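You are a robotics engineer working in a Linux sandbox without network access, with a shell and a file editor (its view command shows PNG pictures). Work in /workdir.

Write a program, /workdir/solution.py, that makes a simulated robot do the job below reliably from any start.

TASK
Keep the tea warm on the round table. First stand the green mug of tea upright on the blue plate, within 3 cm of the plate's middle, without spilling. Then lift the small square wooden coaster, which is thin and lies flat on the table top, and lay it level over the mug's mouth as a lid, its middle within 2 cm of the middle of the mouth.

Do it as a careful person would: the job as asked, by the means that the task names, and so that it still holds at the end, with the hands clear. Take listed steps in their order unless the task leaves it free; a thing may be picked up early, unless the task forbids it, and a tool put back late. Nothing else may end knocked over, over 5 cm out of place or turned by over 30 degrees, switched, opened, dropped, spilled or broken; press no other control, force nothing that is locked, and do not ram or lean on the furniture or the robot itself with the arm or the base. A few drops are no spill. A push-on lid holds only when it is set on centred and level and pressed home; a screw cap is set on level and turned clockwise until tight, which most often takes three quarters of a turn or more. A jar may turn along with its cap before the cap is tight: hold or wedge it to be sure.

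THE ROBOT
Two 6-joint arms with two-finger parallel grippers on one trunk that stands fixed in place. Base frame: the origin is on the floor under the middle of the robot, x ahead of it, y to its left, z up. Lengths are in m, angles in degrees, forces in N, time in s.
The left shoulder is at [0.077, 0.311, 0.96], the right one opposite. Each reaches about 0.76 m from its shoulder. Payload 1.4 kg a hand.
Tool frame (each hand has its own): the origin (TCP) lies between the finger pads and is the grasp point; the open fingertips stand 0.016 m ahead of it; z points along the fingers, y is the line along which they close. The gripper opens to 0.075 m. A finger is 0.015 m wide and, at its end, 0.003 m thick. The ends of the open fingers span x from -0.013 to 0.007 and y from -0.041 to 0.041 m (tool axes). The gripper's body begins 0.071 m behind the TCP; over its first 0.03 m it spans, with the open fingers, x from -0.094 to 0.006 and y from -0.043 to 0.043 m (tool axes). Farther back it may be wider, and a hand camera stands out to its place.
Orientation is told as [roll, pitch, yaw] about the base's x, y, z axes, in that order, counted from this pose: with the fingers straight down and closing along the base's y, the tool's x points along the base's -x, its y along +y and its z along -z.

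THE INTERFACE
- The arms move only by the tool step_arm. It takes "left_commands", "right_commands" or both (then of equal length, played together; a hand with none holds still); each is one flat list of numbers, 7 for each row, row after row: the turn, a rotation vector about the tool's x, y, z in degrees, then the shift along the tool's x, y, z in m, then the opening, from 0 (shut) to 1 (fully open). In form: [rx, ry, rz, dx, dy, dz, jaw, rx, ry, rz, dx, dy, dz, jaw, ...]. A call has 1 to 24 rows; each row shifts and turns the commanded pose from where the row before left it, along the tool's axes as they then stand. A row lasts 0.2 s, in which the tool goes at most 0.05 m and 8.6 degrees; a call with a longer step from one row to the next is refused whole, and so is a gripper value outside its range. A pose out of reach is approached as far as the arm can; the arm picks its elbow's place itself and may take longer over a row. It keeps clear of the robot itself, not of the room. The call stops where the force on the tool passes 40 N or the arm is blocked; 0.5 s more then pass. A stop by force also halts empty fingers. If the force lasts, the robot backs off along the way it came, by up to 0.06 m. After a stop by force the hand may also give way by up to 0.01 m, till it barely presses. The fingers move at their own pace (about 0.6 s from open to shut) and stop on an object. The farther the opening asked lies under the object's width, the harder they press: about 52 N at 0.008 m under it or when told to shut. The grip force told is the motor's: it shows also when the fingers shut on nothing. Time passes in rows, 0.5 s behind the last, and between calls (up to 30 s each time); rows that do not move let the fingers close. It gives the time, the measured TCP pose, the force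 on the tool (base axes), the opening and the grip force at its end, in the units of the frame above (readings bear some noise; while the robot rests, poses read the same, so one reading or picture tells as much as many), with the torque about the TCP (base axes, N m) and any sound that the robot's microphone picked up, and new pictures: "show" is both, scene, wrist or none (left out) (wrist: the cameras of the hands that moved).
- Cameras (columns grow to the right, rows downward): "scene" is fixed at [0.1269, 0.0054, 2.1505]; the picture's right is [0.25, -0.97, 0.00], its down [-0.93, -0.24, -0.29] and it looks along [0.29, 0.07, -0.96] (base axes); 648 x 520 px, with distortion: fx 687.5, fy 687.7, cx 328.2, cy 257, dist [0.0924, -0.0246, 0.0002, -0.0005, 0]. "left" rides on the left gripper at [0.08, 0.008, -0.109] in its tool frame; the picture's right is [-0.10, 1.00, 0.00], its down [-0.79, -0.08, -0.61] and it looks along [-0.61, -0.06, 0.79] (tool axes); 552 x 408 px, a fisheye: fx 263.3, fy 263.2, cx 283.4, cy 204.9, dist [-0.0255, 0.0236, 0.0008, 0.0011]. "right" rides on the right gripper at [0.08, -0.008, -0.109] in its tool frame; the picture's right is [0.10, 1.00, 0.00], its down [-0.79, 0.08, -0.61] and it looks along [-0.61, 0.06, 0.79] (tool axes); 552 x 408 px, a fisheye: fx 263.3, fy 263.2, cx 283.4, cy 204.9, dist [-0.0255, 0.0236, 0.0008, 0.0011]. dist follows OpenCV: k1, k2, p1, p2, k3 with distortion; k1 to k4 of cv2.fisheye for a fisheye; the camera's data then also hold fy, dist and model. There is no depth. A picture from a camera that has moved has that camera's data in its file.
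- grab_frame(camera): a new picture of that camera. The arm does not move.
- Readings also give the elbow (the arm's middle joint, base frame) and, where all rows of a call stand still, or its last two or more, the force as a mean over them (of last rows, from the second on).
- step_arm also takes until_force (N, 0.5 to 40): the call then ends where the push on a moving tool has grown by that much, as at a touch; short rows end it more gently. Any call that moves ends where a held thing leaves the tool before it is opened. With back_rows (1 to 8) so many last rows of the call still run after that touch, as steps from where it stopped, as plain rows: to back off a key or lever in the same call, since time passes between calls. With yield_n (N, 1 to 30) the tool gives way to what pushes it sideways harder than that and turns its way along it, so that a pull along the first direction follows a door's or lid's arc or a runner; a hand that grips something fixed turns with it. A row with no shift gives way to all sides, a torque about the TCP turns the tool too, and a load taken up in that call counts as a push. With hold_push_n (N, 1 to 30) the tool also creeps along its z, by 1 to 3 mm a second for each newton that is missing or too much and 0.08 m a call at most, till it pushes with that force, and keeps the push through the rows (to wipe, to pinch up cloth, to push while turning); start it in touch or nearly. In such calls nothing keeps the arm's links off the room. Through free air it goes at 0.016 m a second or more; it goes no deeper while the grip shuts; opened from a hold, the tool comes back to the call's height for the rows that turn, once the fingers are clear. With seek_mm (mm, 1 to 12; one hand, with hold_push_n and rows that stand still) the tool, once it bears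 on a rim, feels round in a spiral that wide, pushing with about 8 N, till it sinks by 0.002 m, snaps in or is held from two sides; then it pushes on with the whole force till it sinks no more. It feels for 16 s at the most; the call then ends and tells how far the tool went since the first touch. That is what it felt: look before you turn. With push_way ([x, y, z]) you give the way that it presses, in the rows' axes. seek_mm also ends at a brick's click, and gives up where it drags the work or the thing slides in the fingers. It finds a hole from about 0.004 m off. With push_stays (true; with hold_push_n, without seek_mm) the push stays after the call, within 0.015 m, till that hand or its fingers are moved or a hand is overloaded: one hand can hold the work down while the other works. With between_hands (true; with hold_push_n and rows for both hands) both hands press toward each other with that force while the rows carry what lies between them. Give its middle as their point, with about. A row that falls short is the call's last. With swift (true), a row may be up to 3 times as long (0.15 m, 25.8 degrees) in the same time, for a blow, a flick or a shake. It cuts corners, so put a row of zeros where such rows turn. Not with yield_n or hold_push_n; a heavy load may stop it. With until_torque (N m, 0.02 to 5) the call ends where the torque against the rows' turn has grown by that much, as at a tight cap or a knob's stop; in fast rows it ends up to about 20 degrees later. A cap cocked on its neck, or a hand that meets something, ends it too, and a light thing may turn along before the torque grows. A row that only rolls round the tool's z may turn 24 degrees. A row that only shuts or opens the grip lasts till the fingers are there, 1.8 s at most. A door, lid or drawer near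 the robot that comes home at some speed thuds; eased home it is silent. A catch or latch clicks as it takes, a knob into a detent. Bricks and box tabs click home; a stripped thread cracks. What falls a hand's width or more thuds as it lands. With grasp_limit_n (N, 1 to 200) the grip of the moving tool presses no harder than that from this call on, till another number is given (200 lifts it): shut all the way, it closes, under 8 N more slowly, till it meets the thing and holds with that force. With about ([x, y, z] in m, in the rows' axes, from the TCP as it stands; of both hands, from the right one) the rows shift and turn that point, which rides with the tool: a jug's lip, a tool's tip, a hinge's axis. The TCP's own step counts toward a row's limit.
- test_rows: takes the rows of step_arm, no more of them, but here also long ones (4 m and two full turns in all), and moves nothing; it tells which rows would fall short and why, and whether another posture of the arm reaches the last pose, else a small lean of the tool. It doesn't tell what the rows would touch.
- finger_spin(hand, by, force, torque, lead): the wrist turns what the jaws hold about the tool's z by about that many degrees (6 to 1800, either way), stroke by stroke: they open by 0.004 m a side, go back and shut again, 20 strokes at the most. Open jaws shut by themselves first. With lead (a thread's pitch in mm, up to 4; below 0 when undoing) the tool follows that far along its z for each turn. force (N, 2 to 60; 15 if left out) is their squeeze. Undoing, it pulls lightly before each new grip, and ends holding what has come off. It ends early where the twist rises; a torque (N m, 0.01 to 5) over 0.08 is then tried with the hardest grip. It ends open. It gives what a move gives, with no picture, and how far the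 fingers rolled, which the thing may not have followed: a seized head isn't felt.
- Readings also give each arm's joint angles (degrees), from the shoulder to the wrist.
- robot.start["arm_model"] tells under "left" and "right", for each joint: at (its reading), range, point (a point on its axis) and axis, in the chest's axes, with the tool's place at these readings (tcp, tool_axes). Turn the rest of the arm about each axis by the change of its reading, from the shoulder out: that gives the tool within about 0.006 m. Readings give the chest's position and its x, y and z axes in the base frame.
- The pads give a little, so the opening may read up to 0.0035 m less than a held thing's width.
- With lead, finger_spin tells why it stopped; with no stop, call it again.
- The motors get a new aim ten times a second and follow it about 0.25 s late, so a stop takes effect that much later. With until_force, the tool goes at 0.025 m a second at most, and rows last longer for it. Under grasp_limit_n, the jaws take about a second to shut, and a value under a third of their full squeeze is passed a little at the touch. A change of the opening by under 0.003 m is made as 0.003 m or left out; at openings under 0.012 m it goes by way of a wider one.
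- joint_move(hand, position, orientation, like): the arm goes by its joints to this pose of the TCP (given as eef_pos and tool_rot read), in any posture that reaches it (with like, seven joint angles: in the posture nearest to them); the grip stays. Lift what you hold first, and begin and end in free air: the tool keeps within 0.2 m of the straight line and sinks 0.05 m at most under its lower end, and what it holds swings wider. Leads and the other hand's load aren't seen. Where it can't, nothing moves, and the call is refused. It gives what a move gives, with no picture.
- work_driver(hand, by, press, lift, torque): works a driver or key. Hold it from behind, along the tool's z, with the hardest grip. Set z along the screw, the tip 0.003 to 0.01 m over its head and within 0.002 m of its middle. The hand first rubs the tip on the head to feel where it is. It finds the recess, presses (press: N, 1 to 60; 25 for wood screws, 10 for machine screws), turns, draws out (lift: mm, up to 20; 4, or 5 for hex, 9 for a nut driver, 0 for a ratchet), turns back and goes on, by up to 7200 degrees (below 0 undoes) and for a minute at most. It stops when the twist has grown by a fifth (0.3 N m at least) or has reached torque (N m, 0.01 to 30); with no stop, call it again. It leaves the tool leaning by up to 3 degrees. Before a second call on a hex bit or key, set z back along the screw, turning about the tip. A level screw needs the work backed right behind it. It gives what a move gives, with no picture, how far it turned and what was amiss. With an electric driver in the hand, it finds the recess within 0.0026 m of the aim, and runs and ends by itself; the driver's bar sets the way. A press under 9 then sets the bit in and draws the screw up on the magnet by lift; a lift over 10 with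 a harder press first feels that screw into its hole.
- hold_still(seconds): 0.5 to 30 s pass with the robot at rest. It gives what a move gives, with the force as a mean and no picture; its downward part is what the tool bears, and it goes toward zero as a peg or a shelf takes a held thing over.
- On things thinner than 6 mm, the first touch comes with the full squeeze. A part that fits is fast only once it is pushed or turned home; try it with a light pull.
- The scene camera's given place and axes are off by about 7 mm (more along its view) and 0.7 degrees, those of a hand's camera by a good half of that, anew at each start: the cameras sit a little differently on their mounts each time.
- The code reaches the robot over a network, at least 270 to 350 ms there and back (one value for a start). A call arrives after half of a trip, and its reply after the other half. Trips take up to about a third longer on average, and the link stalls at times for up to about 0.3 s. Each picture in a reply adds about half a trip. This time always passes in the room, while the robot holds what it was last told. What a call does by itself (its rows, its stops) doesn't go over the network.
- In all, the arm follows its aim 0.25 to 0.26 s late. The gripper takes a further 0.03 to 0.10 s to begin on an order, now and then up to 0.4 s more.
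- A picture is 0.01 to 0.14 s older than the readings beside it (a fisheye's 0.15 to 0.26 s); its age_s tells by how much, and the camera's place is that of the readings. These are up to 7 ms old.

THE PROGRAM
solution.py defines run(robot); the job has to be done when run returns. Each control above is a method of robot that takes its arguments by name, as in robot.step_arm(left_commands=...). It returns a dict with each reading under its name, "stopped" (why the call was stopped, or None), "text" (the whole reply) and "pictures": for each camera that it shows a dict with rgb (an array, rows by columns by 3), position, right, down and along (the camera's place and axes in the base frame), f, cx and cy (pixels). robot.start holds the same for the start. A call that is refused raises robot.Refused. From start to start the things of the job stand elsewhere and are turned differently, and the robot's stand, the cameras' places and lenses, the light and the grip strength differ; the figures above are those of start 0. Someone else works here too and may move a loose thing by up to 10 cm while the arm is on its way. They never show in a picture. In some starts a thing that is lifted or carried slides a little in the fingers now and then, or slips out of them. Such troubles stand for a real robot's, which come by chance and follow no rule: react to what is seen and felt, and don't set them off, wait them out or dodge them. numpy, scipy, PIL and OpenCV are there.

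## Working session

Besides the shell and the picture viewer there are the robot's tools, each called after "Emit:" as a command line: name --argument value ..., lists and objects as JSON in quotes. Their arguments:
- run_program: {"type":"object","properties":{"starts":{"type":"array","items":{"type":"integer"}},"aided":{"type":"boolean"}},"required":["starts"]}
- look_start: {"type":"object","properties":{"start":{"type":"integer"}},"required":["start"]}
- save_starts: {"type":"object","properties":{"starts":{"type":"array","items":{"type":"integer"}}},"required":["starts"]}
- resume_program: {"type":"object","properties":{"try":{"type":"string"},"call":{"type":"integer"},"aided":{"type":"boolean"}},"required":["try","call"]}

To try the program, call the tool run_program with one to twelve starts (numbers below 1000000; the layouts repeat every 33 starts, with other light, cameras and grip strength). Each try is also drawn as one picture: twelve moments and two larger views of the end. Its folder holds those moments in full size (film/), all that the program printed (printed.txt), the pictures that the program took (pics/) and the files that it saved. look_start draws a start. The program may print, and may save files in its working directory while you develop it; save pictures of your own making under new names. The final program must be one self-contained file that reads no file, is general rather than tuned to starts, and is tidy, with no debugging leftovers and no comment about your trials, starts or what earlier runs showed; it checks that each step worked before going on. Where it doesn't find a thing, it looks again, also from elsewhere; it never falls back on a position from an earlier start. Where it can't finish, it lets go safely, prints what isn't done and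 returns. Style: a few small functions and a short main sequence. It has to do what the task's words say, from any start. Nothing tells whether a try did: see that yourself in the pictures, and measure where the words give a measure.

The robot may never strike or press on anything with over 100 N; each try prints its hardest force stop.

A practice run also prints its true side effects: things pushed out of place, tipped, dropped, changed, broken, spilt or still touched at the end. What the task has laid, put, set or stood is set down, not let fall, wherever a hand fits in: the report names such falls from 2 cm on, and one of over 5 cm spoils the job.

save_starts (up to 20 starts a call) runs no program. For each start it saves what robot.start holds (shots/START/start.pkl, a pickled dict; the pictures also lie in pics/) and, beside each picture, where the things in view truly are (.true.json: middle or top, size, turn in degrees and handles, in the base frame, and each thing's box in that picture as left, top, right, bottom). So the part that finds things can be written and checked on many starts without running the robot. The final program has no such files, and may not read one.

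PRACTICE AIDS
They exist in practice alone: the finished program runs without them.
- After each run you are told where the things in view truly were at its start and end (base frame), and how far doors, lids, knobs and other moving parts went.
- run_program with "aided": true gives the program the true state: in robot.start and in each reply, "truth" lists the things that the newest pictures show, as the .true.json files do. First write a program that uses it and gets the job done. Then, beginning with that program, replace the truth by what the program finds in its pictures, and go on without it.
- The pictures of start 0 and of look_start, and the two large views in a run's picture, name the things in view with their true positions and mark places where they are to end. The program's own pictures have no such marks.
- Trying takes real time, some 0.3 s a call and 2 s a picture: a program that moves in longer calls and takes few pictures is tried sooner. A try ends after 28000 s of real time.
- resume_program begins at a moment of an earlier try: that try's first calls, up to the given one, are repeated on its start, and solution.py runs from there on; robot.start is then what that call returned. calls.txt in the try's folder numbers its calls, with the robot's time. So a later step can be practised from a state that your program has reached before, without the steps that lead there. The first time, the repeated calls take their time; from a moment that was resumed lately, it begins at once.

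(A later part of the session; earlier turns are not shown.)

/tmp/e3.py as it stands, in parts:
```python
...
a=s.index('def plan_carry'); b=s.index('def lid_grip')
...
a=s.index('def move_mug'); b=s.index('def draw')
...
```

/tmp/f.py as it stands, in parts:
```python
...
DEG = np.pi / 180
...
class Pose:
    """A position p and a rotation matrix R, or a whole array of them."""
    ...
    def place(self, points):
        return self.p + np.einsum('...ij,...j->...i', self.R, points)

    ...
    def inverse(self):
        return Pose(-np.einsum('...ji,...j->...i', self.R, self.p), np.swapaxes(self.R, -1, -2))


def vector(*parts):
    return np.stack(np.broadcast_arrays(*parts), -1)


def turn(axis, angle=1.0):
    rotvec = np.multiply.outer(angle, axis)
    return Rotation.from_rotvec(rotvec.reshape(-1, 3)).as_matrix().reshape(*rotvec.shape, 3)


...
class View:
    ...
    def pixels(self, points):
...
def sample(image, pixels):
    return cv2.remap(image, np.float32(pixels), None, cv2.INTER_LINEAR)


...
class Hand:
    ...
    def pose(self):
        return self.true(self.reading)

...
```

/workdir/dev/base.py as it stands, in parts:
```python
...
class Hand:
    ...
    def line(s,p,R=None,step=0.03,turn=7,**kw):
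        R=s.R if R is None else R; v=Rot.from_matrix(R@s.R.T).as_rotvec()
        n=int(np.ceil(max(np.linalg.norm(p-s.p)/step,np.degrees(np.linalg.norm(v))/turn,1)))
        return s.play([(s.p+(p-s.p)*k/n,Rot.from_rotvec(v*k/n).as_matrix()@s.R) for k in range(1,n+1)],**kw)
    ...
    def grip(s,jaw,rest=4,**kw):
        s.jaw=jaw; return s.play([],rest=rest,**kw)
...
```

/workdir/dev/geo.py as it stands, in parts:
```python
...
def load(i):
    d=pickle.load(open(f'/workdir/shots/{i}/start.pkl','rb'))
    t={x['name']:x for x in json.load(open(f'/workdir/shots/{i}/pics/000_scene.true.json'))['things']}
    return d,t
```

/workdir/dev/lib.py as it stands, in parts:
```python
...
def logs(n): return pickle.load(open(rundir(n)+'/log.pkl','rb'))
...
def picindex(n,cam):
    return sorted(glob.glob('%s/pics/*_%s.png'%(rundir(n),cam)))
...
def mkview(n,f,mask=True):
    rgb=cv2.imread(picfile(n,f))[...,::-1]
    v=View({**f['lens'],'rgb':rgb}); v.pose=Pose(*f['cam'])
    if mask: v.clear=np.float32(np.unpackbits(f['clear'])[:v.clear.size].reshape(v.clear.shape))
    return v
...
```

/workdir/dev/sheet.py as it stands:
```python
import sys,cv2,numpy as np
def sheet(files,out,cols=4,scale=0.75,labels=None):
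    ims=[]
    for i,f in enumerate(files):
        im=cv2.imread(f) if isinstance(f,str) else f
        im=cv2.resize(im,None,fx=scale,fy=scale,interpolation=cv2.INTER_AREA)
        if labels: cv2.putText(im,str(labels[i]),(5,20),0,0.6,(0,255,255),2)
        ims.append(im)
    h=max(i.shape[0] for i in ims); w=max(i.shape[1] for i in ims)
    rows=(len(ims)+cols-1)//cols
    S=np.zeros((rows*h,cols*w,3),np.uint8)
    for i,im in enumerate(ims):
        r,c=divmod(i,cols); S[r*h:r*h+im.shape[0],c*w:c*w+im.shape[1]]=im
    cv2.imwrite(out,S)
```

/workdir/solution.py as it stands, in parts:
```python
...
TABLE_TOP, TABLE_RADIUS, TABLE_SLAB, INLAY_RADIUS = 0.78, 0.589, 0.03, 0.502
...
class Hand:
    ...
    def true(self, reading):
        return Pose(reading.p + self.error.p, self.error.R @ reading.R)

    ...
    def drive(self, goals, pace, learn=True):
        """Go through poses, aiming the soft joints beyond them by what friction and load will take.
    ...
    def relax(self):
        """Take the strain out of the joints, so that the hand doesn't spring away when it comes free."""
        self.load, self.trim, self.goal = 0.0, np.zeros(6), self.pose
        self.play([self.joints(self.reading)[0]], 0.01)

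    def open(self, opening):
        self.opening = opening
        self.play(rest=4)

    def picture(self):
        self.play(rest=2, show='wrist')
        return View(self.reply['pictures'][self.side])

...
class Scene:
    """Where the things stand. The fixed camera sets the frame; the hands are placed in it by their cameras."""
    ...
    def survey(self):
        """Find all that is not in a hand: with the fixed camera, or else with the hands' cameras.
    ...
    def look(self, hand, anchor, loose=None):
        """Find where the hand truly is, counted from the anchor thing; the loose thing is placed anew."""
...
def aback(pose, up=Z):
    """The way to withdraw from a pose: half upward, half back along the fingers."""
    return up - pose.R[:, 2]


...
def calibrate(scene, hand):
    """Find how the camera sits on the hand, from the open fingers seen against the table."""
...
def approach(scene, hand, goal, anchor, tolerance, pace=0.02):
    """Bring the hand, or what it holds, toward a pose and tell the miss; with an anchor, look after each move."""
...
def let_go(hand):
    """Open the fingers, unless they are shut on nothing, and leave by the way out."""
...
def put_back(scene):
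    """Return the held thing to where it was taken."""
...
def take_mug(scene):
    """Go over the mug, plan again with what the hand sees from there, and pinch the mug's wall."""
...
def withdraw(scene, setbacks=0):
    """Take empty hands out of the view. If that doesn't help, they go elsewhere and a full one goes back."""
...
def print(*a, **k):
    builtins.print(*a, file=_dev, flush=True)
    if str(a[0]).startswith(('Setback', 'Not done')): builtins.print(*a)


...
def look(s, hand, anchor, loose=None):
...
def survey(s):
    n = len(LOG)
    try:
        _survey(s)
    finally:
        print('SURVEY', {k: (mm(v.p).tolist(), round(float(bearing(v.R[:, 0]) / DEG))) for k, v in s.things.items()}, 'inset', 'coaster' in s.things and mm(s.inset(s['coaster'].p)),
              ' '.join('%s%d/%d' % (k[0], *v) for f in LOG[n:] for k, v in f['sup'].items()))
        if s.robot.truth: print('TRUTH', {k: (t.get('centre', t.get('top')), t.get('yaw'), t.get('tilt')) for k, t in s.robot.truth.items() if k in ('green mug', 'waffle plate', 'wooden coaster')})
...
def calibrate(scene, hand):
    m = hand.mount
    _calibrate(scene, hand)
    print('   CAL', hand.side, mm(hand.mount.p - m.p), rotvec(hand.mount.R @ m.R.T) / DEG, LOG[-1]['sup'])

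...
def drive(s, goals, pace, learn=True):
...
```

View /workdir/dev/a.png

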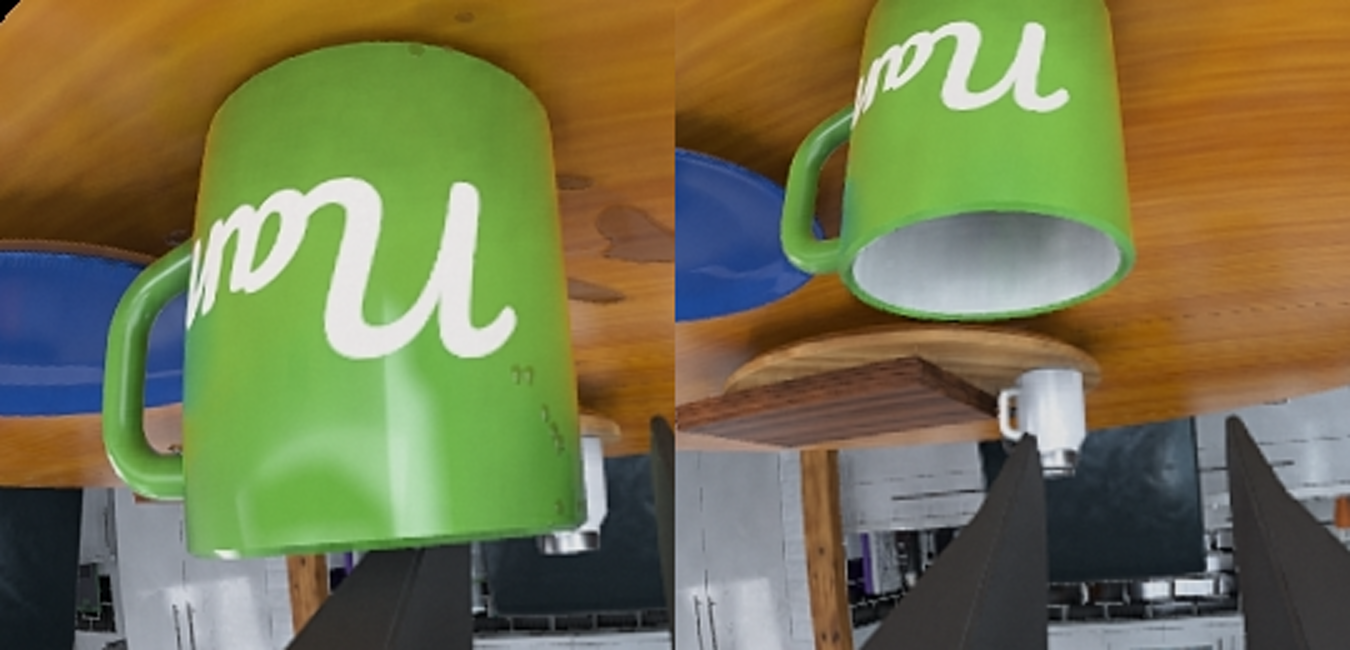

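```bash
cd /workdir; python3 - <<'E'
import json,glob
d=json.load(open('shots/0/pics/000_scene.true.json'))
print(type(d), d.keys() if isinstance(d,dict) else '')
for k,v in d.items():
    if isinstance(v,list):
        for t in v:
            if 'mug' in t['name'] or 'plate' in t['name']: print(t)
    else: print(k,v)
for s in range(33):
    d=json.load(open(f'shots/{s}/pics/000_scene.true.json'))
    T={t['name']:t for v in d.values() if isinstance(v,list) for t in v}
    m=T['green mug']; p=T['waffle plate']
    print(s,m['centre'],m['yaw'],m['size'],p.get('top'), T['wooden coaster']['centre'])
E
grep -n -i handle runs/007_start2/solution.py runs/005_start2/solution.py | cut -c1-200; tail -30 runs/007_start2/solution.py; tail -45 runs/003_start2/solution.py
```

```text
<class 'dict'> dict_keys(['time_s', 'things'])
time_s 0.0
{'name': 'green mug', 'centre': [0.674, 0.167, 0.826], 'size': [0.116, 0.08, 0.092], 'yaw': -90.0, 'tilt': 0, 'foot_top_z': [0.78, 0.872], 'box': [289, 151, 344, 204]}
{'name': 'waffle plate', 'top': [0.61, -0.043, 0.786], 'size': [0.117, 0.117], 'yaw': -81.0}
{'name': 'side plate', 'centre': [0.61, -0.043, 0.79], 'size': [0.2, 0.197, 0.02], 'yaw': -81.0, 'tilt': 0, 'foot_top_z': [0.78, 0.8], 'box': [360, 191, 458, 283]}
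0 [0.674, 0.167, 0.826] -90.0 [0.116, 0.08, 0.092] [0.61, -0.043, 0.786] [0.55, -0.285, 0.783]
1 [0.537, 0.23, 0.826] -90.0 [0.116, 0.08, 0.092] [0.63, 0.005, 0.786] [0.543, -0.203, 0.783]
2 [0.625, 0.204, 0.826] -90.0 [0.116, 0.08, 0.092] [0.577, -0.009, 0.786] [0.627, -0.217, 0.783]
3 [0.616, 0.221, 0.826] -90.0 [0.116, 0.08, 0.092] [0.525, 0.003, 0.786] [0.548, -0.19, 0.783]
4 [0.626, 0.216, 0.826] -90.0 [0.116, 0.08, 0.092] [0.577, -0.002, 0.786] [0.614, -0.174, 0.783]
5 [0.67, 0.139, 0.826] -90.0 [0.116, 0.08, 0.092] [0.538, -0.058, 0.786] [0.637, -0.294, 0.783]
6 [0.6, 0.187, 0.826] -90.0 [0.116, 0.08, 0.092] [0.539, -0.011, 0.786] [0.586, -0.264, 0.783]
7 [0.622, 0.266, 0.826] -90.0 [0.116, 0.08, 0.092] [0.516, 0.016, 0.786] [0.582, -0.242, 0.783]
8 [0.565, 0.265, 0.826] -90.0 [0.116, 0.08, 0.092] [0.526, 0.031, 0.786] [0.553, -0.209, 0.783]
9 [0.642, 0.15, 0.826] -90.0 [0.116, 0.08, 0.092] [0.73, -0.082, 0.786] [0.573, -0.295, 0.783]
10 [0.621, 0.108, 0.826] -90.0 [0.116, 0.08, 0.092] [0.574, -0.106, 0.786] [0.579, -0.316, 0.783]
11 [0.662, 0.115, 0.826] -90.0 [0.116, 0.08, 0.092] [0.557, -0.102, 0.786] [0.661, -0.316, 0.783]
12 [0.561, 0.208, 0.826] -90.0 [0.116, 0.08, 0.092] [0.546, -0.056, 0.786] [0.593, -0.24, 0.783]
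13 [0.55, 0.253, 0.826] -90.0 [0.116, 0.08, 0.092] [0.578, 0.038, 0.786] [0.626, -0.16, 0.783]
14 [0.63, 0.27, 0.826] -90.0 [0.116, 0.08, 0.092] [0.654, 0.011, 0.786] [0.64, -0.244, 0.783]
15 [0.56, 0.243, 0.826] -90.0 [0.116, 0.08, 0.092] [0.559, -0.074, 0.786] [0.611, -0.244, 0.783]
16 [0.592, 0.24, 0.826] -90.0 [0.116, 0.08, 0.092] [0.502, -0.013, 0.786] [0.512, -0.256, 0.783]
17 [0.607, 0.138, 0.826] -90.0 [0.116, 0.08, 0.092] [0.65, -0.07, 0.786] [0.667, -0.251, 0.783]
18 [0.562, 0.2, 0.826] -90.0 [0.116, 0.08, 0.092] [0.491, -0.047, 0.786] [0.562, -0.262, 0.783]
19 [0.511, 0.195, 0.826] -90.0 [0.116, 0.08, 0.092] [0.616, -0.098, 0.786] [0.565, -0.284, 0.783]
20 [0.471, 0.185, 0.826] -90.0 [0.116, 0.08, 0.092] [0.591, -0.034, 0.786] [0.597, -0.251, 0.783]
21 [0.565, 0.166, 0.826] -90.0 [0.116, 0.08, 0.092] [0.617, -0.024, 0.786] [0.51, -0.276, 0.783]
22 [0.575, 0.218, 0.826] -90.0 [0.116, 0.08, 0.092] [0.666, 0.038, 0.786] [0.578, -0.194, 0.783]
23 [0.637, 0.17, 0.826] -90.0 [0.116, 0.08, 0.092] [0.672, -0.013, 0.786] [0.549, -0.225, 0.783]
24 [0.663, 0.237, 0.826] -90.0 [0.116, 0.08, 0.092] [0.657, 0.005, 0.786] [0.659, -0.189, 0.783]
25 [0.697, 0.2, 0.826] -90.0 [0.116, 0.08, 0.092] [0.618, -0.087, 0.786] [0.638, -0.271, 0.783]
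26 [0.688, 0.223, 0.826] -90.0 [0.116, 0.08, 0.092] [0.562, 0.018, 0.786] [0.604, -0.246, 0.783]
27 [0.58, 0.22, 0.826] -90.0 [0.116, 0.08, 0.092] [0.601, -0.013, 0.786] [0.654, -0.224, 0.783]
28 [0.622, 0.279, 0.826] -90.0 [0.116, 0.08, 0.092] [0.491, 0.054, 0.786] [0.498, -0.175, 0.783]
29 [0.613, 0.167, 0.826] -90.0 [0.116, 0.08, 0.092] [0.644, -0.11, 0.786] [0.689, -0.34, 0.783]
30 [0.684, 0.172, 0.826] -90.0 [0.116, 0.08, 0.092] [0.553, -0.082, 0.786] [0.635, -0.292, 0.783]
31 [0.648, 0.232, 0.826] -90.0 [0.116, 0.08, 0.092] [0.691, -0.048, 0.786] [0.663, -0.248, 0.783]
32 [0.548, 0.157, 0.826] -90.0 [0.116, 0.08, 0.092] [0.545, -0.067, 0.786] [0.571, -0.275, 0.783]
runs/007_start2/solution.py:19:HANDLE = np.array([[0.054, 0, 0.072], [0.064, 0, 0.072], [0.07, 0, 0.062], [0.07, 0, 0.048], [0.066, 0, 0.036], [0.056, 0, 0.028]])
runs/007_start2/solution.py:302:def with_handle(view, mug):
runs/007_start2/solution.py:303:    """The mug's pose with its x axis toward the handle; what lies in front of the wall tells nothing."""
runs/007_start2/solution.py:305:    pixels = view.pixels(poses.each().place(HANDLE))
runs/005_start2/solution.py:19:HANDLE_REACH, HANDLE_TOP = 0.064, 0.077
runs/005_start2/solution.py:300:def with_handle(view, mug):
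runs/005_start2/solution.py:301:    """The mug's pose with its x axis toward the handle; a handle in front of the wall doesn't show."""
runs/005_start2/solution.py:302:    ring = circle(HANDLE_REACH, 72)
runs/005_start2/solution.py:303:    pixels = view.pixels(mug.p + ring + Z * (HANDLE_TOP - 0.004))[None]
runs/005_start2/solution.py:521:            self.things[name] = with_handle(view, poses[name]) if name == 'mug' else poses[name]
runs/005_start2/solution.py:586:        if 'mug' in self.things and 'handle' not in ignore:
runs/005_start2/solution.py:587:            tops.append((self['mug'].place(vector(HANDLE_REACH - 0.004, 0, HANDLE_TOP)), 0.016))
runs/005_start2/solution.py:624:def mug_comfort(scene, hand, place, grip, ignore=('mug', 'handle')):

    def view(self):
        """A picture from the hand at rest, placed where the hand is thought to be, the gripper left out."""
        self.play(rest=2, show='wrist')
        view = View(self.reply['pictures'][self.side])
        view.pose = self.pose @ self.mount
        housing = np.array([[x, y, z] for x in (-0.094, 0.008) for y in (-0.046, 0.046) for z in (-0.13, -0.062)])
        for corners in (housing, finger(1, self.gap), finger(-1, self.gap)):
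            view.clear *= 1 - view.cover(self.pose.place(corners))
        return view

    def seen_at(self, camera):
        true, reading = camera @ self.mount.inverse(), self.reading
        self.error = Pose(true.p - reading.p, true.R @ reading.R.T)


np.set_printoptions(precision=1,suppress=True,linewidth=200)
def run(robot):
    h=Hand(robot,'left')
    def show(t):
        print(t,h.reply['stopped'],{k:v for k,v in h.reply.items() if k not in('text','pictures') and not k.startswith(('left','right','chest'))},[l for l in h.reply['text'].split('\n') if not l.startswith(('time','left_','right_','chest'))], h.reading.p*1000, h.joints(h.reading)[0]/DEG, h.aim/DEG)
    HIGH[3]=200*DEG
    q=h.aim.copy(); q1=q.copy(); q1[3]=186*DEG; q2=q.copy(); q2[3]=150*DEG
    h.play([q1,q2]); show('limit')
    h.play(rest=3); show('rest')
    h.aim=h.joints(h.reading)[0]; h.play([q2]); show('back')
    q3=q2.copy(); q3[0]=-115*DEG; q3[3]=160*DEG
    h.play([q3]); show('self')
    h.play(rest=3); show('rest')
    h.aim=h.joints(h.reading)[0]; h.play([q2]); show('back')
            if all(np.linalg.norm(a[0]-b[0])<0.04 and Rot.from_matrix(a[1].T@b[1]).magnitude()<0.14 for a,b in zip(P,P[1:])): break
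        return s.play(P[1:],**kw)
    def grip(s,jaw,rest=4,**kw):
        s.jaw=jaw; return s.play([],rest=rest,**kw)
def dump():
    pickle.dump([(t,sd,dict(r)) for t,sd,r in Hand.log],open('log.pkl','wb'))
def run(robot):
    try: main(robot)
    finally: dump()
def main(robot):
    T={x['name']:x for x in robot.start['truth']}
    L,Rr=Hand(robot,'left'),Hand(robot,'right')
    m=np.array(T['green mug']['centre'])+[0,0.018,0]; m[2]=0.872
    pl=np.array(T['waffle plate']['top'])
    co=np.array(T['wooden coaster']['centre'])
    head=lambda c,sg: np.degrees(np.arctan2(c[1]-0.3*sg,c[0]-0.06))
    Rr.swing(np.array([0.30,-0.35,0.95]),tool(0,70),tag='park',show='both')
    R=tool(head(m,1),40); g=m+R[:,1]*0.038-UP*0.008
    L.swing(g-R[:,2]*0.10+UP*0.10,R,tag='view1',show='both')
    L.line(g-R[:,2]*0.10+UP*0.10,R,tag='again')
    L.line(g-R[:,2]*0.10+UP*0.10,R,tag='again')
    L.jaw=0.55
    L.line(g+UP*0.07-R[:,2]*0.02,R,tag='view2',show='wrist')
    L.line(g+UP*0.035,R,tag='view3',show='wrist')
    L.line(g,R,step=0.01,tag='down',show='wrist',until_force=12)
    L.line(g,R,step=0.01,tag='again')
    L.grip(0,tag='grip',show='both')
    L.line(g+UP*0.045,R,step=0.01,tag='lift',show='both')
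    R2=tool(head(pl,1),40); g2=pl+R2[:,1]*0.038+UP*(0.092-0.008)
    L.line(g2+UP*0.04,R2,step=0.02,tag='carry',show='both')
    L.line(g2+UP*0.02,R2,step=0.01,tag='over')
    for k in range(8):
        L.line(L.p-UP*0.004,L.R,tag='lower',rest=2)
    L.grip(0.5,tag='open',show='both')
    L.line(L.p+UP*0.07,R2,step=0.015,tag='up',show='both')
    L.swing(np.array([0.33,0.25,0.97]),tool(0,60),tag='park')
    R=tool(head(co,-1),60); Rr.jaw=0
    Rr.swing(co+UP*0.12,R,tag='cview',show='both')
    Rr.line(co+UP*0.04,R,tag='cview2',show='wrist')
    Rr.line(co+UP*0.0,R,step=0.005,until_force=6,tag='touch',show='wrist')
    for k in range(3):
        Rr.line(Rr.p-UP*0.004,Rr.R,tag='press',rest=2)
    Rr.line(Rr.p+[0,0.05,0],Rr.R,step=0.01,tag='drag',show='both')
    Rr.line(Rr.p+[-0.05,0.0,0],Rr.R,step=0.01,tag='drag',show='both')
    Rr.line(Rr.p+UP*0.08,Rr.R,tag='up',show='both')
```

```bash
cd /workdir; cat dev/ov.py; cat build.sh; cat dev/sub.py; wc -l src/*; ls dev/t4*.py; head -40 dev/t43.py
```

```text
import sys; sys.path.insert(0,'/workdir/dev')
from lib import *
n=sys.argv[1]; L=logs(n); ims=[]; labs=[]
for want in sys.argv[2:]:
    fs=[f for f in L if int(f['lens']['file'][:3])==int(want)]
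    if not fs: print('no',want); continue
    groups={}
    for f in fs: groups.setdefault(tuple(f['doubts']),[]).append(f)
    im=None
    for g in groups.values():
        f=max(g,key=lambda f:sum(np.sqrt(p) for p,_ in f['sup'].values())); v=mkview(n,f)
        im=draw(v,poses_of(f['out']),im)
    ims.append(im if 'scene' in f['lens']['file'] else im[::-1,::-1].copy()); labs.append(f['lens']['file'])
sheet(ims,'/workdir/dev/a.png',int(os.environ.get('C',3)),float(os.environ.get('S',0.62)),labs)
#!/bin/bash
cd /workdir; cat src/[a-z]_*.py > solution.py; [ "$1" = final ] || cat dev/hooks.py >> solution.py; python3 -m py_compile solution.py && wc -l solution.py
def sub(p,*pairs):
    s=open(p).read()
    for a,b in pairs:
        assert s.count(a)==1,(p,a,s.count(a))
        s=s.replace(a,b)
    open(p,'w').write(s)
  101 src/a_head.py
  228 src/b_vision.py
  193 src/c_hand.py
  175 src/d_scene.py
  193 src/e_plan.py
  267 src/f_steps.py
 1157 total
dev/t4.py
dev/t40.py
dev/t41.py
dev/t42.py
dev/t43.py
"""coaster in the fingers at each look, and the lower finger's room beside the mug at the last"""
import sys; sys.path.insert(0,'/workdir/dev')
from lib import *
import re
for a in sys.argv[1:]:
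  for d in sorted(glob.glob('/workdir/runs/'+a)):
    L=pickle.load(open(d+'/log.pkl','rb')); txt=open(d+'/dev.txt').read().split('\n')
    g=[re.search(r'grip \[(.*)\]',l)[1].split() for l in txt if 'held' in l and '|c' in l]
    looks=[f for f in L if 'reading' in f and f['ctx']['held']=='coaster']
    if not looks: continue
    f=looks[-1]; i=[k for k,x in enumerate(L) if x is f][0]
    best=max(L[i:i+2],key=lambda r:sum(np.sqrt(a) for a,_ in r['sup'].values()))
    tool=Pose(*best['out']['camera'])@Pose(*f['ctx']['mount']).inverse()
    tips=tool.place(finger(1,0)[[0,2]]); m=f['poses']['mug'][0]
    print(d[14:],'room %2.0f'%(1000*(span(np.linspace(*tips,9)-m).min()-MUG_RADIUS)),' '.join('%s/%s'%(x,z) for x,y,z in g))
```

```bash
cd /workdir; cat dev/lib.py; cat > dev/t44.py <<'E'
import sys; sys.path.insert(0,'/workdir/dev')
from lib import *
ims=[];labs=[]
for n in ('033_start221','033_start227'):
    L=logs(n)
    for i,f in enumerate(L):
        if 'reading' not in f or f['ctx']['side']!='left' or f['ctx']['anchor']!='mug': continue
        best=max(L[i:i+2],key=lambda r:sum(np.sqrt(a) for a,_ in r['sup'].values()))
        v=mkview(n,best); v.pose=Pose(*best['out']['camera']); m=Pose(Pose(*best['out']['mug']).p,turn(Z,-90*DEG))
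        x,z=np.meshgrid(np.arange(20,90,0.25),np.arange(100,0,-0.25))
        im=sample(v.rgb,v.pixels(m.place(vector(x,0,z)/1000))).astype(np.uint8).copy()
        for k in range(30,90,10): cv2.line(im,((k-20)*4,0),((k-20)*4,400),(255,0,0) if k==70 else (0,0,0),1)
        for k in range(10,100,10): cv2.line(im,(0,(100-k)*4),(280,(100-k)*4),(255,0,0) if k==50 else (0,0,0),1)
        ims.append(im); labs.append(f['lens']['file']); print(f['lens']['file'],(m.inverse().place(v.pose.p)*1000).round())
cv2.imwrite('/workdir/dev/a.png',np.vstack([np.hstack(ims[:4]),np.hstack(ims[4:8])])[...,::-1])
E
python3 dev/t44.py
```

```text
import sys,time,pickle,glob,os; sys.path.insert(0,'/workdir/dev')
from sheet import sheet
exec(''.join(open(f).read() for f in sorted(glob.glob('/workdir/src/[a-z]_*.py'))))
np.set_printoptions(precision=1,suppress=True,linewidth=220)
def mm(v): return np.round(np.array(v)*1000,1)
def rundir(n):
    a,*b=str(n).split('_'); return glob.glob('/workdir/runs/%03d_start%s'%(int(a),b[0] if b else '*'))[0]
def logs(n): return pickle.load(open(rundir(n)+'/log.pkl','rb'))
import json,functools
@functools.lru_cache(None)
def picindex(n,cam):
    return sorted(glob.glob('%s/pics/*_%s.png'%(rundir(n),cam)))
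def picfile(n,f):
    cam=f['lens']['file'].split('_')[1]
    if 'k' in f['lens']: return picindex(n,cam)[f['lens']['k']]
    names=sorted({g['lens']['file'] for g in logs(n) if g['lens']['file'].endswith(cam)})
    return picindex(n,cam)[1+names.index(f['lens']['file'])]
def mkview(n,f,mask=True):
    rgb=cv2.imread(picfile(n,f))[...,::-1]
    v=View({**f['lens'],'rgb':rgb}); v.pose=Pose(*f['cam'])
    if mask: v.clear=np.float32(np.unpackbits(f['clear'])[:v.clear.size].reshape(v.clear.shape))
    return v
def poses_of(d): return {k:Pose(*p) for k,p in d.items()}
def draw(v,poses,im=None,S=2,colour=None):
    if im is None:
        im=np.float32(v.lens['rgb'][...,::-1]); im[v.clear<0.5]=im[v.clear<0.5]*0.75+[30,0,20]
        im=cv2.resize(np.uint8(im),None,fx=S,fy=S,interpolation=cv2.INTER_CUBIC)
    keep=v.pose; v.pose=poses.get('camera',v.pose)
    for name,p in poses.items():
        if name=='camera': continue
        pts,pull,miss,w,sh=match(v,name,p,3)
        for px,m,ww,s in zip(v.pixels(pts),miss,w,sh):
            if s>0 and np.all(abs(px)<2000):
                cv2.circle(im,tuple(np.int32((px+0.5)*S-0.5)),1,colour or ((0,255,0) if ww>0.5*s and abs(m)<1.5 else (0,0,255)),-1)
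    v.pose=keep
    return imTraceback (most recent call last):
  File "/workdir/dev/t44.py", line 5, in <module>
    L=logs(n)
  File "/workdir/dev/lib.py", line 8, in logs
    def logs(n): return pickle.load(open(rundir(n)+'/log.pkl','rb'))
                                         ~~~~~~^^^
  File "/workdir/dev/lib.py", line 7, in rundir
    a,*b=str(n).split('_'); return glob.glob('/workdir/runs/%03d_start%s'%(int(a),b[0] if b else '*'))[0]
                                   ~~~~~~~~~~~~~~~~~~~~~~~~~~~~~~~~~~~~~~~~~~~~~~~~~~~~~~~~~~~~~~~~~~~^^^
IndexError: list index out of range
```

View /workdir/dev/a.png

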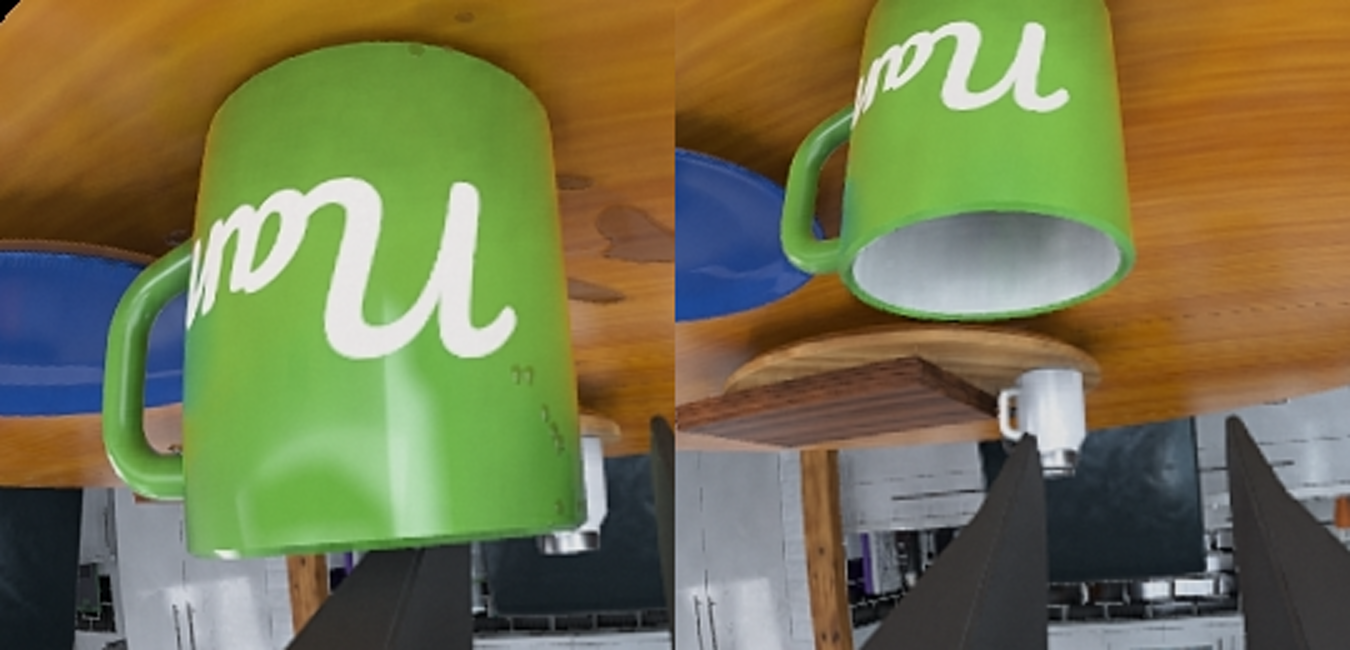

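```bash
cd /workdir; sed -i "s/('033_start221','033_start227')/('33_221','33_227')/" dev/t44.py; python3 dev/t44.py
```

```text
009_left [ -68. -174.  176.]
011_left [ -59. -157.  162.]
013_left [ -57. -146.  135.]
015_left [ -52. -122.   89.]
009_left [ -55. -148.  239.]
011_left [ -59. -138.  212.]
013_left [ -59. -129.  182.]
015_left [ -57. -114.  130.]
```

View /workdir/dev/a.png

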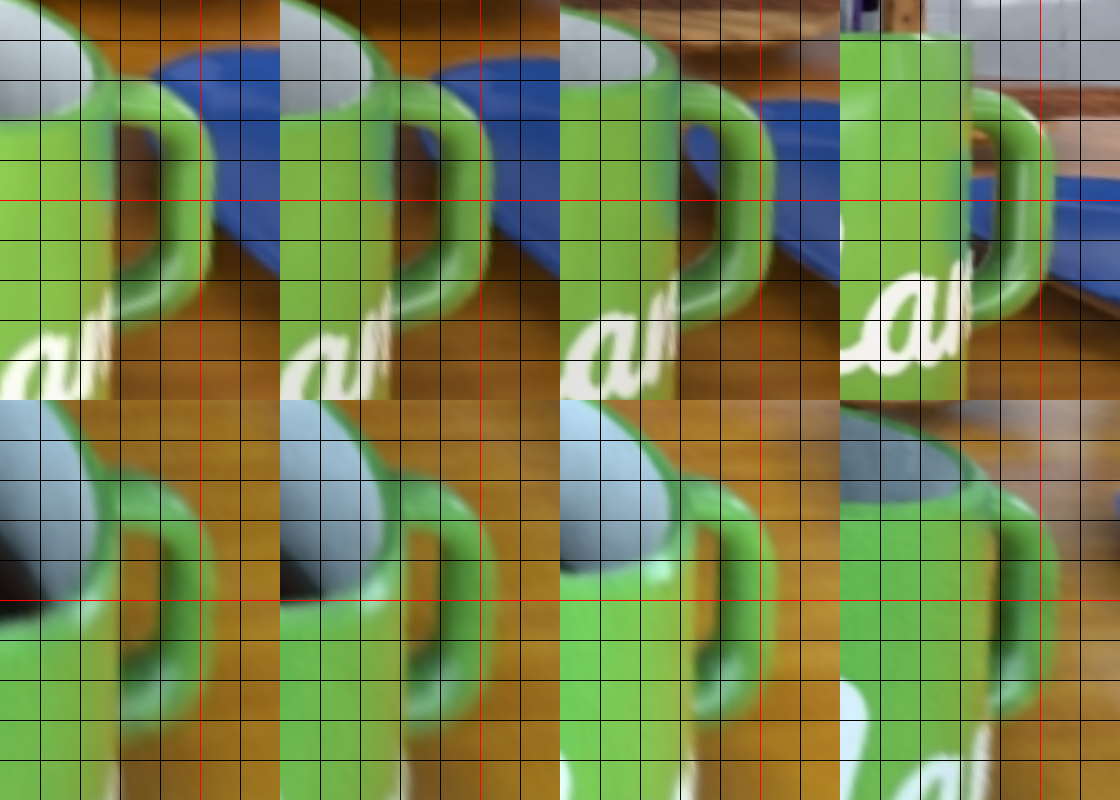

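```bash
cd /workdir; cat > dev/exp_drop.py <<'E'

# ================= drop experiment: the grip is loosened on purpose at known heights
def _run(robot):
    scene = Scene(robot); hand = scene.hands[0]
    calibrate(scene, hand); withdraw(scene); scene.survey()
    home = scene['mug'].p
    mode = MODES[int(round(robot.start['left_eef_pos'][0] * 1e4)) % 1]
    for k, height in enumerate(HEIGHTS):
        try:
            hand = take_mug(scene)
            now = hand.pose @ hand.grip
            goal = Pose(home + Z * height / 1000, now.R)
            hand.drive(Pose(now.p + Z * 0.012, now.R)[None] @ hand.grip.inverse(), 0.02)
            scene.look(hand, 'plate')
            approach(scene, hand, goal, 'plate', 0.003)
            z, g0 = scene['mug'].p[2] - TABLE_TOP, hand.gap
            how = mode[k % len(mode)]
            hand.held = None
            if how == 'limit':
                hand.reply = robot.step_arm(**{hand.side + '_commands': [0] * 7 * 6}, grasp_limit_n=1, show='none')
            else:
                hand.open(g0 + 0.001)
            g1 = hand.gap
            hand.picture()
            builtins.print('DROP', how, 'want', height, 'seen %.0f' % (z * 1000), 'dip %.0f' % (-np.arcsin(hand.pose.R[2, 2]) / DEG), 'gap', g0, g1)
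            hand.way_out = 0.035 * aback(hand.pose); hand.load = 0.0; hand.relax()
            hand.reply = robot.step_arm(**{hand.side + '_commands': [0] * 6 + [0.5]}, grasp_limit_n=200, show='none')
            let_go(hand)
        except Setback as e:
            builtins.print('DROP', height, 'setback', e)
            if scene.held: put_back(scene)
        withdraw(scene); scene.survey()
HEIGHTS = [18, 18, 23, 23, 28, 28, 33, 33, 38, 38]
MODES = [('open', 'limit')]
E
./build.sh; cat dev/exp_drop.py >> solution.py; python3 -m py_compile solution.py
```

```text
1302 solution.py
```

Emit:
run_program --starts '[3,6,23]' --aided true

```text
start 3: the program ran to its end; ended at 469 s after 266 calls; force stops 0; side effects: spilled 6 ml or g; something was spilt; picture: runs/034_start3/film.png
truly, at the start (base frame, m): green mug middle [0.616, 0.221, 0.826], turned -90.0 degrees; waffle plate top [0.525, 0.003, 0.786], turned -166.0 degrees; wooden coaster middle [0.548, -0.19, 0.783], turned 171.0 degrees; side plate middle [0.525, 0.003, 0.79], turned -166.0 degrees
truly, at the end (base frame, m): green mug middle [0.617, 0.238, 0.826], turned 95.0 degrees; waffle plate top [0.525, 0.003, 0.786], turned -166.0 degrees; wooden coaster middle [0.548, -0.19, 0.783], turned 171.0 degrees
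truly, parts that move: bamboo turntable turns from 0 (shut) to 360 (open) degrees: 0 at the start, 0 to 0 on the way, 0 at the end
DROP open want 18 seen 19 dip 57 gap 0.0074 0.0094
DROP limit want 18 seen 20 dip 60 gap 0.0078 0.0101
DROP open want 23 seen 24 dip 57 gap 0.007 0.0082
DROP limit want 23 seen 24 dip 59 gap 0.0078 0.0086
DROP open want 28 seen 26 dip 55 gap 0.0055 0.007
DROP limit want 28 seen 30 dip 59 gap 0.0074 0.009
DROP open want 33 seen 35 dip 58 gap 0.0059 0.0059
DROP limit want 33 seen 34 dip 61 gap 0.0078 0.009
DROP open want 38 seen 37 dip 55 gap 0.0074 0.009
DROP limit want 38 seen 36 dip 59 gap 0.0066 0.0097

start 6: the program ran to its end; ended at 452 s after 268 calls; force stops 0; side effects: spilled 3 ml or g; something was spilt; picture: runs/034_start6/film.png
truly, at the start (base frame, m): green mug middle [0.6, 0.187, 0.826], turned -90.0 degrees; waffle plate top [0.539, -0.011, 0.786], turned 97.0 degrees; wooden coaster middle [0.586, -0.264, 0.783], turned -147.0 degrees; side plate middle [0.539, -0.011, 0.79], turned 97.0 degrees
truly, at the end (base frame, m): green mug middle [0.601, 0.204, 0.826], turned -111.0 degrees; waffle plate top [0.539, -0.011, 0.786], turned 97.0 degrees; wooden coaster middle [0.586, -0.264, 0.783], turned -147.0 degrees
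DROP open want 18 seen 17 dip 56 gap 0.0064 0.007
DROP limit want 18 seen 16 dip 58 gap 0.0058 0.0077
DROP open want 23 seen 25 dip 56 gap 0.0077 0.009
DROP limit want 23 seen 23 dip 59 gap 0.0077 0.0086
DROP open want 28 seen 28 dip 55 gap 0.008 0.0099
DROP limit want 28 seen 27 dip 59 gap 0.0077 0.0086
DROP open want 33 seen 33 dip 56 gap 0.0077 0.0096
DROP limit want 33 seen 32 dip 60 gap 0.0058 0.0077
DROP open want 38 seen 38 dip 57 gap 0.0067 0.0074
DROP limit want 38 seen 39 dip 59 gap 0.0074 0.0083

start 23: the program crashed; ended at 200 s after 118 calls; force stops 0; side effects: none; picture: runs/034_start23/film.png
truly, at the start (base frame, m): green mug middle [0.637, 0.17, 0.826], turned -90.0 degrees; waffle plate top [0.672, -0.013, 0.786], turned 180.0 degrees; wooden coaster middle [0.549, -0.225, 0.783], turned 138.0 degrees
truly, at the end (base frame, m): green mug middle [0.639, 0.186, 0.826], turned -101.0 degrees; waffle plate top [0.672, -0.013, 0.786], turned 180.0 degrees; wooden coaster middle [0.549, -0.225, 0.783], turned 138.0 degrees; side plate middle [0.672, -0.013, 0.79], turned 180.0 degrees; salt shaker middle [0.992, 0.099, 0.855], turned -134.0 degrees; pepper shaker middle [1.069, 0.075, 0.855], turned -94.0 degrees; bamboo turntable middle [1.014, -0.029, 0.806], turned to 0.0 degrees (shut 0.0, open 360.0)
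truly, parts that move: bamboo turntable turns from 0 (shut) to 360 (open) degrees: 0 at the start, 0 to 0 on the way, 0 at the end
DROP open want 18 seen 19 dip 31 gap 0.0083 0.0085
DROP limit want 18 seen 20 dip 30 gap 0.0076 0.0
DROP open want 23 seen 20 dip 33 gap 0.0077 0.0094
DROP 23 setback the mug has left the fingers
Traceback (most recent call last):
  File "solution.py", line 1298, in run
    _run(Proxy(robot))
    ~~~~^^^^^^^^^^^^^^
  File "solution.py", line 1334, in _run
    withdraw(scene); scene.survey()
    ~~~~~~~~^^^^^^^
  File "solution.py", line 1107, in withdraw
    let_go(hand)
    ~~~~~~^^^^^^
  File "solution.py", line 975, in let_go
    hand.relax()
    ~~~~~~~~~~^^
  File "solution.py", line 499, in relax
    self.play([self.joints(self.reading)[0]], 0.01)
    ~~~~~~~~~^^^^^^^^^^^^^^^^^^^^^^^^^^^^^^^^^^^^^^
  File "solution.py", line 1226, in play
    _play(s, aims, pace, rest, show)
    ~~~~~^^^^^^^^^^^^^^^^^^^^^^^^^^^
  File "solution.py", line 464, in play
    raise Setback(halt)
<run_path>.Setback: stopped in row 1 (left hand): the held thing left the tool; the commanded pose is now the measured one
```

```bash
cd /workdir; cat > dev/stains.py <<'E'
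import sys,glob,cv2,numpy as np
rows=[]
for d in sys.argv[1:]:
    fs=sorted(glob.glob('/workdir/runs/%s/pics/*_scene.png'%d))[1:]
    ims=[cv2.GaussianBlur(np.float32(cv2.imread(f)),(0,0),1) for f in fs]
    a=ims[0]; g=(a[...,1]-np.maximum(a[...,0],a[...,2]))>15
    g[:100]=0; g[330:]=0
    n,l,st,c=cv2.connectedComponentsWithStats(np.uint8(g)); cx,cy=np.int32(c[1+np.argmax(st[1:,4])])
    cut=lambda im: im[max(cy-80,0):max(cy-80,0)+160,cx-70:cx+70]
    top=[np.uint8(cut(i)) for i in ims[1:]]
    dif=[np.uint8(np.clip(128+5*(cut(b)/cut(b).mean()-cut(a)/cut(a).mean())*cut(a).mean(),0,255)) for a,b in zip(ims,ims[1:])]
    for r in (top,dif): rows.append(np.hstack((r+[r[0]*0]*12)[:10]))
cv2.imwrite('/workdir/dev/a.png',np.vstack(rows))
E
python3 dev/stains.py 034_start3 034_start6
```

```text
Traceback (most recent call last):
  File "/workdir/dev/stains.py", line 8, in <module>
    n,l,st,c=cv2.connectedComponentsWithStats(np.uint8(g)); cx,cy=np.int32(c[1+np.argmax(st[1:,4])])
                                                                               ~~~~~~~~~^^^^^^^^^^
    return _wrapfunc(a, 'argmax', axis=axis, out=out, **kwds)
    return bound(*args, **kwds)
ValueError: attempt to get argmax of an empty sequence
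```

View /workdir/dev/a.png

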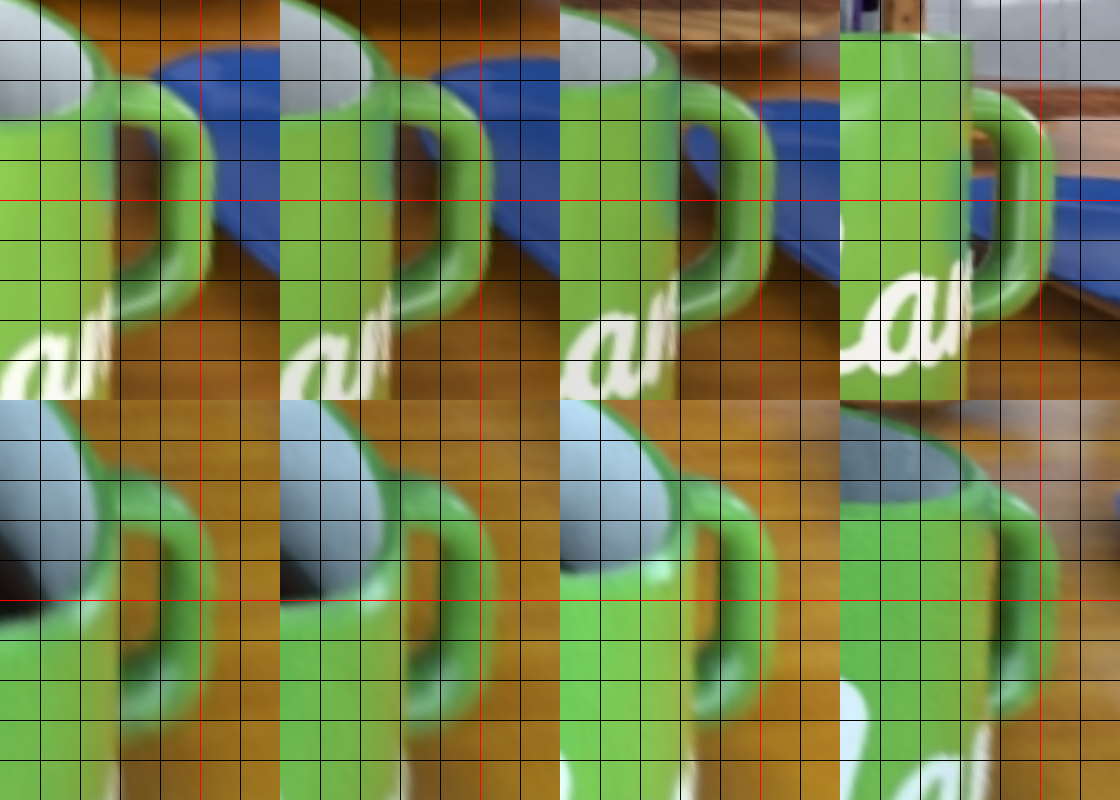

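```bash
cd /workdir; cat > dev/stains.py <<'E'
import sys; sys.path.insert(0,'/workdir/dev')
from lib import *
rows=[]
for n in sys.argv[1:]:
    fs=picindex(n,'scene')[1:]
    f=next(f for f in logs(n) if 'mug' in f['out'] and 'scene' in f['lens']['file'])
    cx,cy=np.int32(mkview(n,f).pixels(Pose(*f['out']['mug']).p))
    ims=[cv2.GaussianBlur(np.float32(cv2.imread(f)),(0,0),1) for f in fs]
    cut=lambda im: im[max(cy-80,0):max(cy-80,0)+160,cx-70:cx+70]
    top=[np.uint8(cut(i)) for i in ims[1:]]
    dif=[np.uint8(np.clip(128+5*(cut(b)/cut(b).mean()-cut(a)/cut(a).mean())*cut(a).mean(),0,255)) for a,b in zip(ims,ims[1:])]
    for r in (top,dif): rows.append(np.hstack((r+[r[0]*0]*12)[:10]))
cv2.imwrite('/workdir/dev/b.png',np.vstack(rows))
E
python3 dev/stains.py 34_3 34_6 && echo drawn
```

```text
drawn
```

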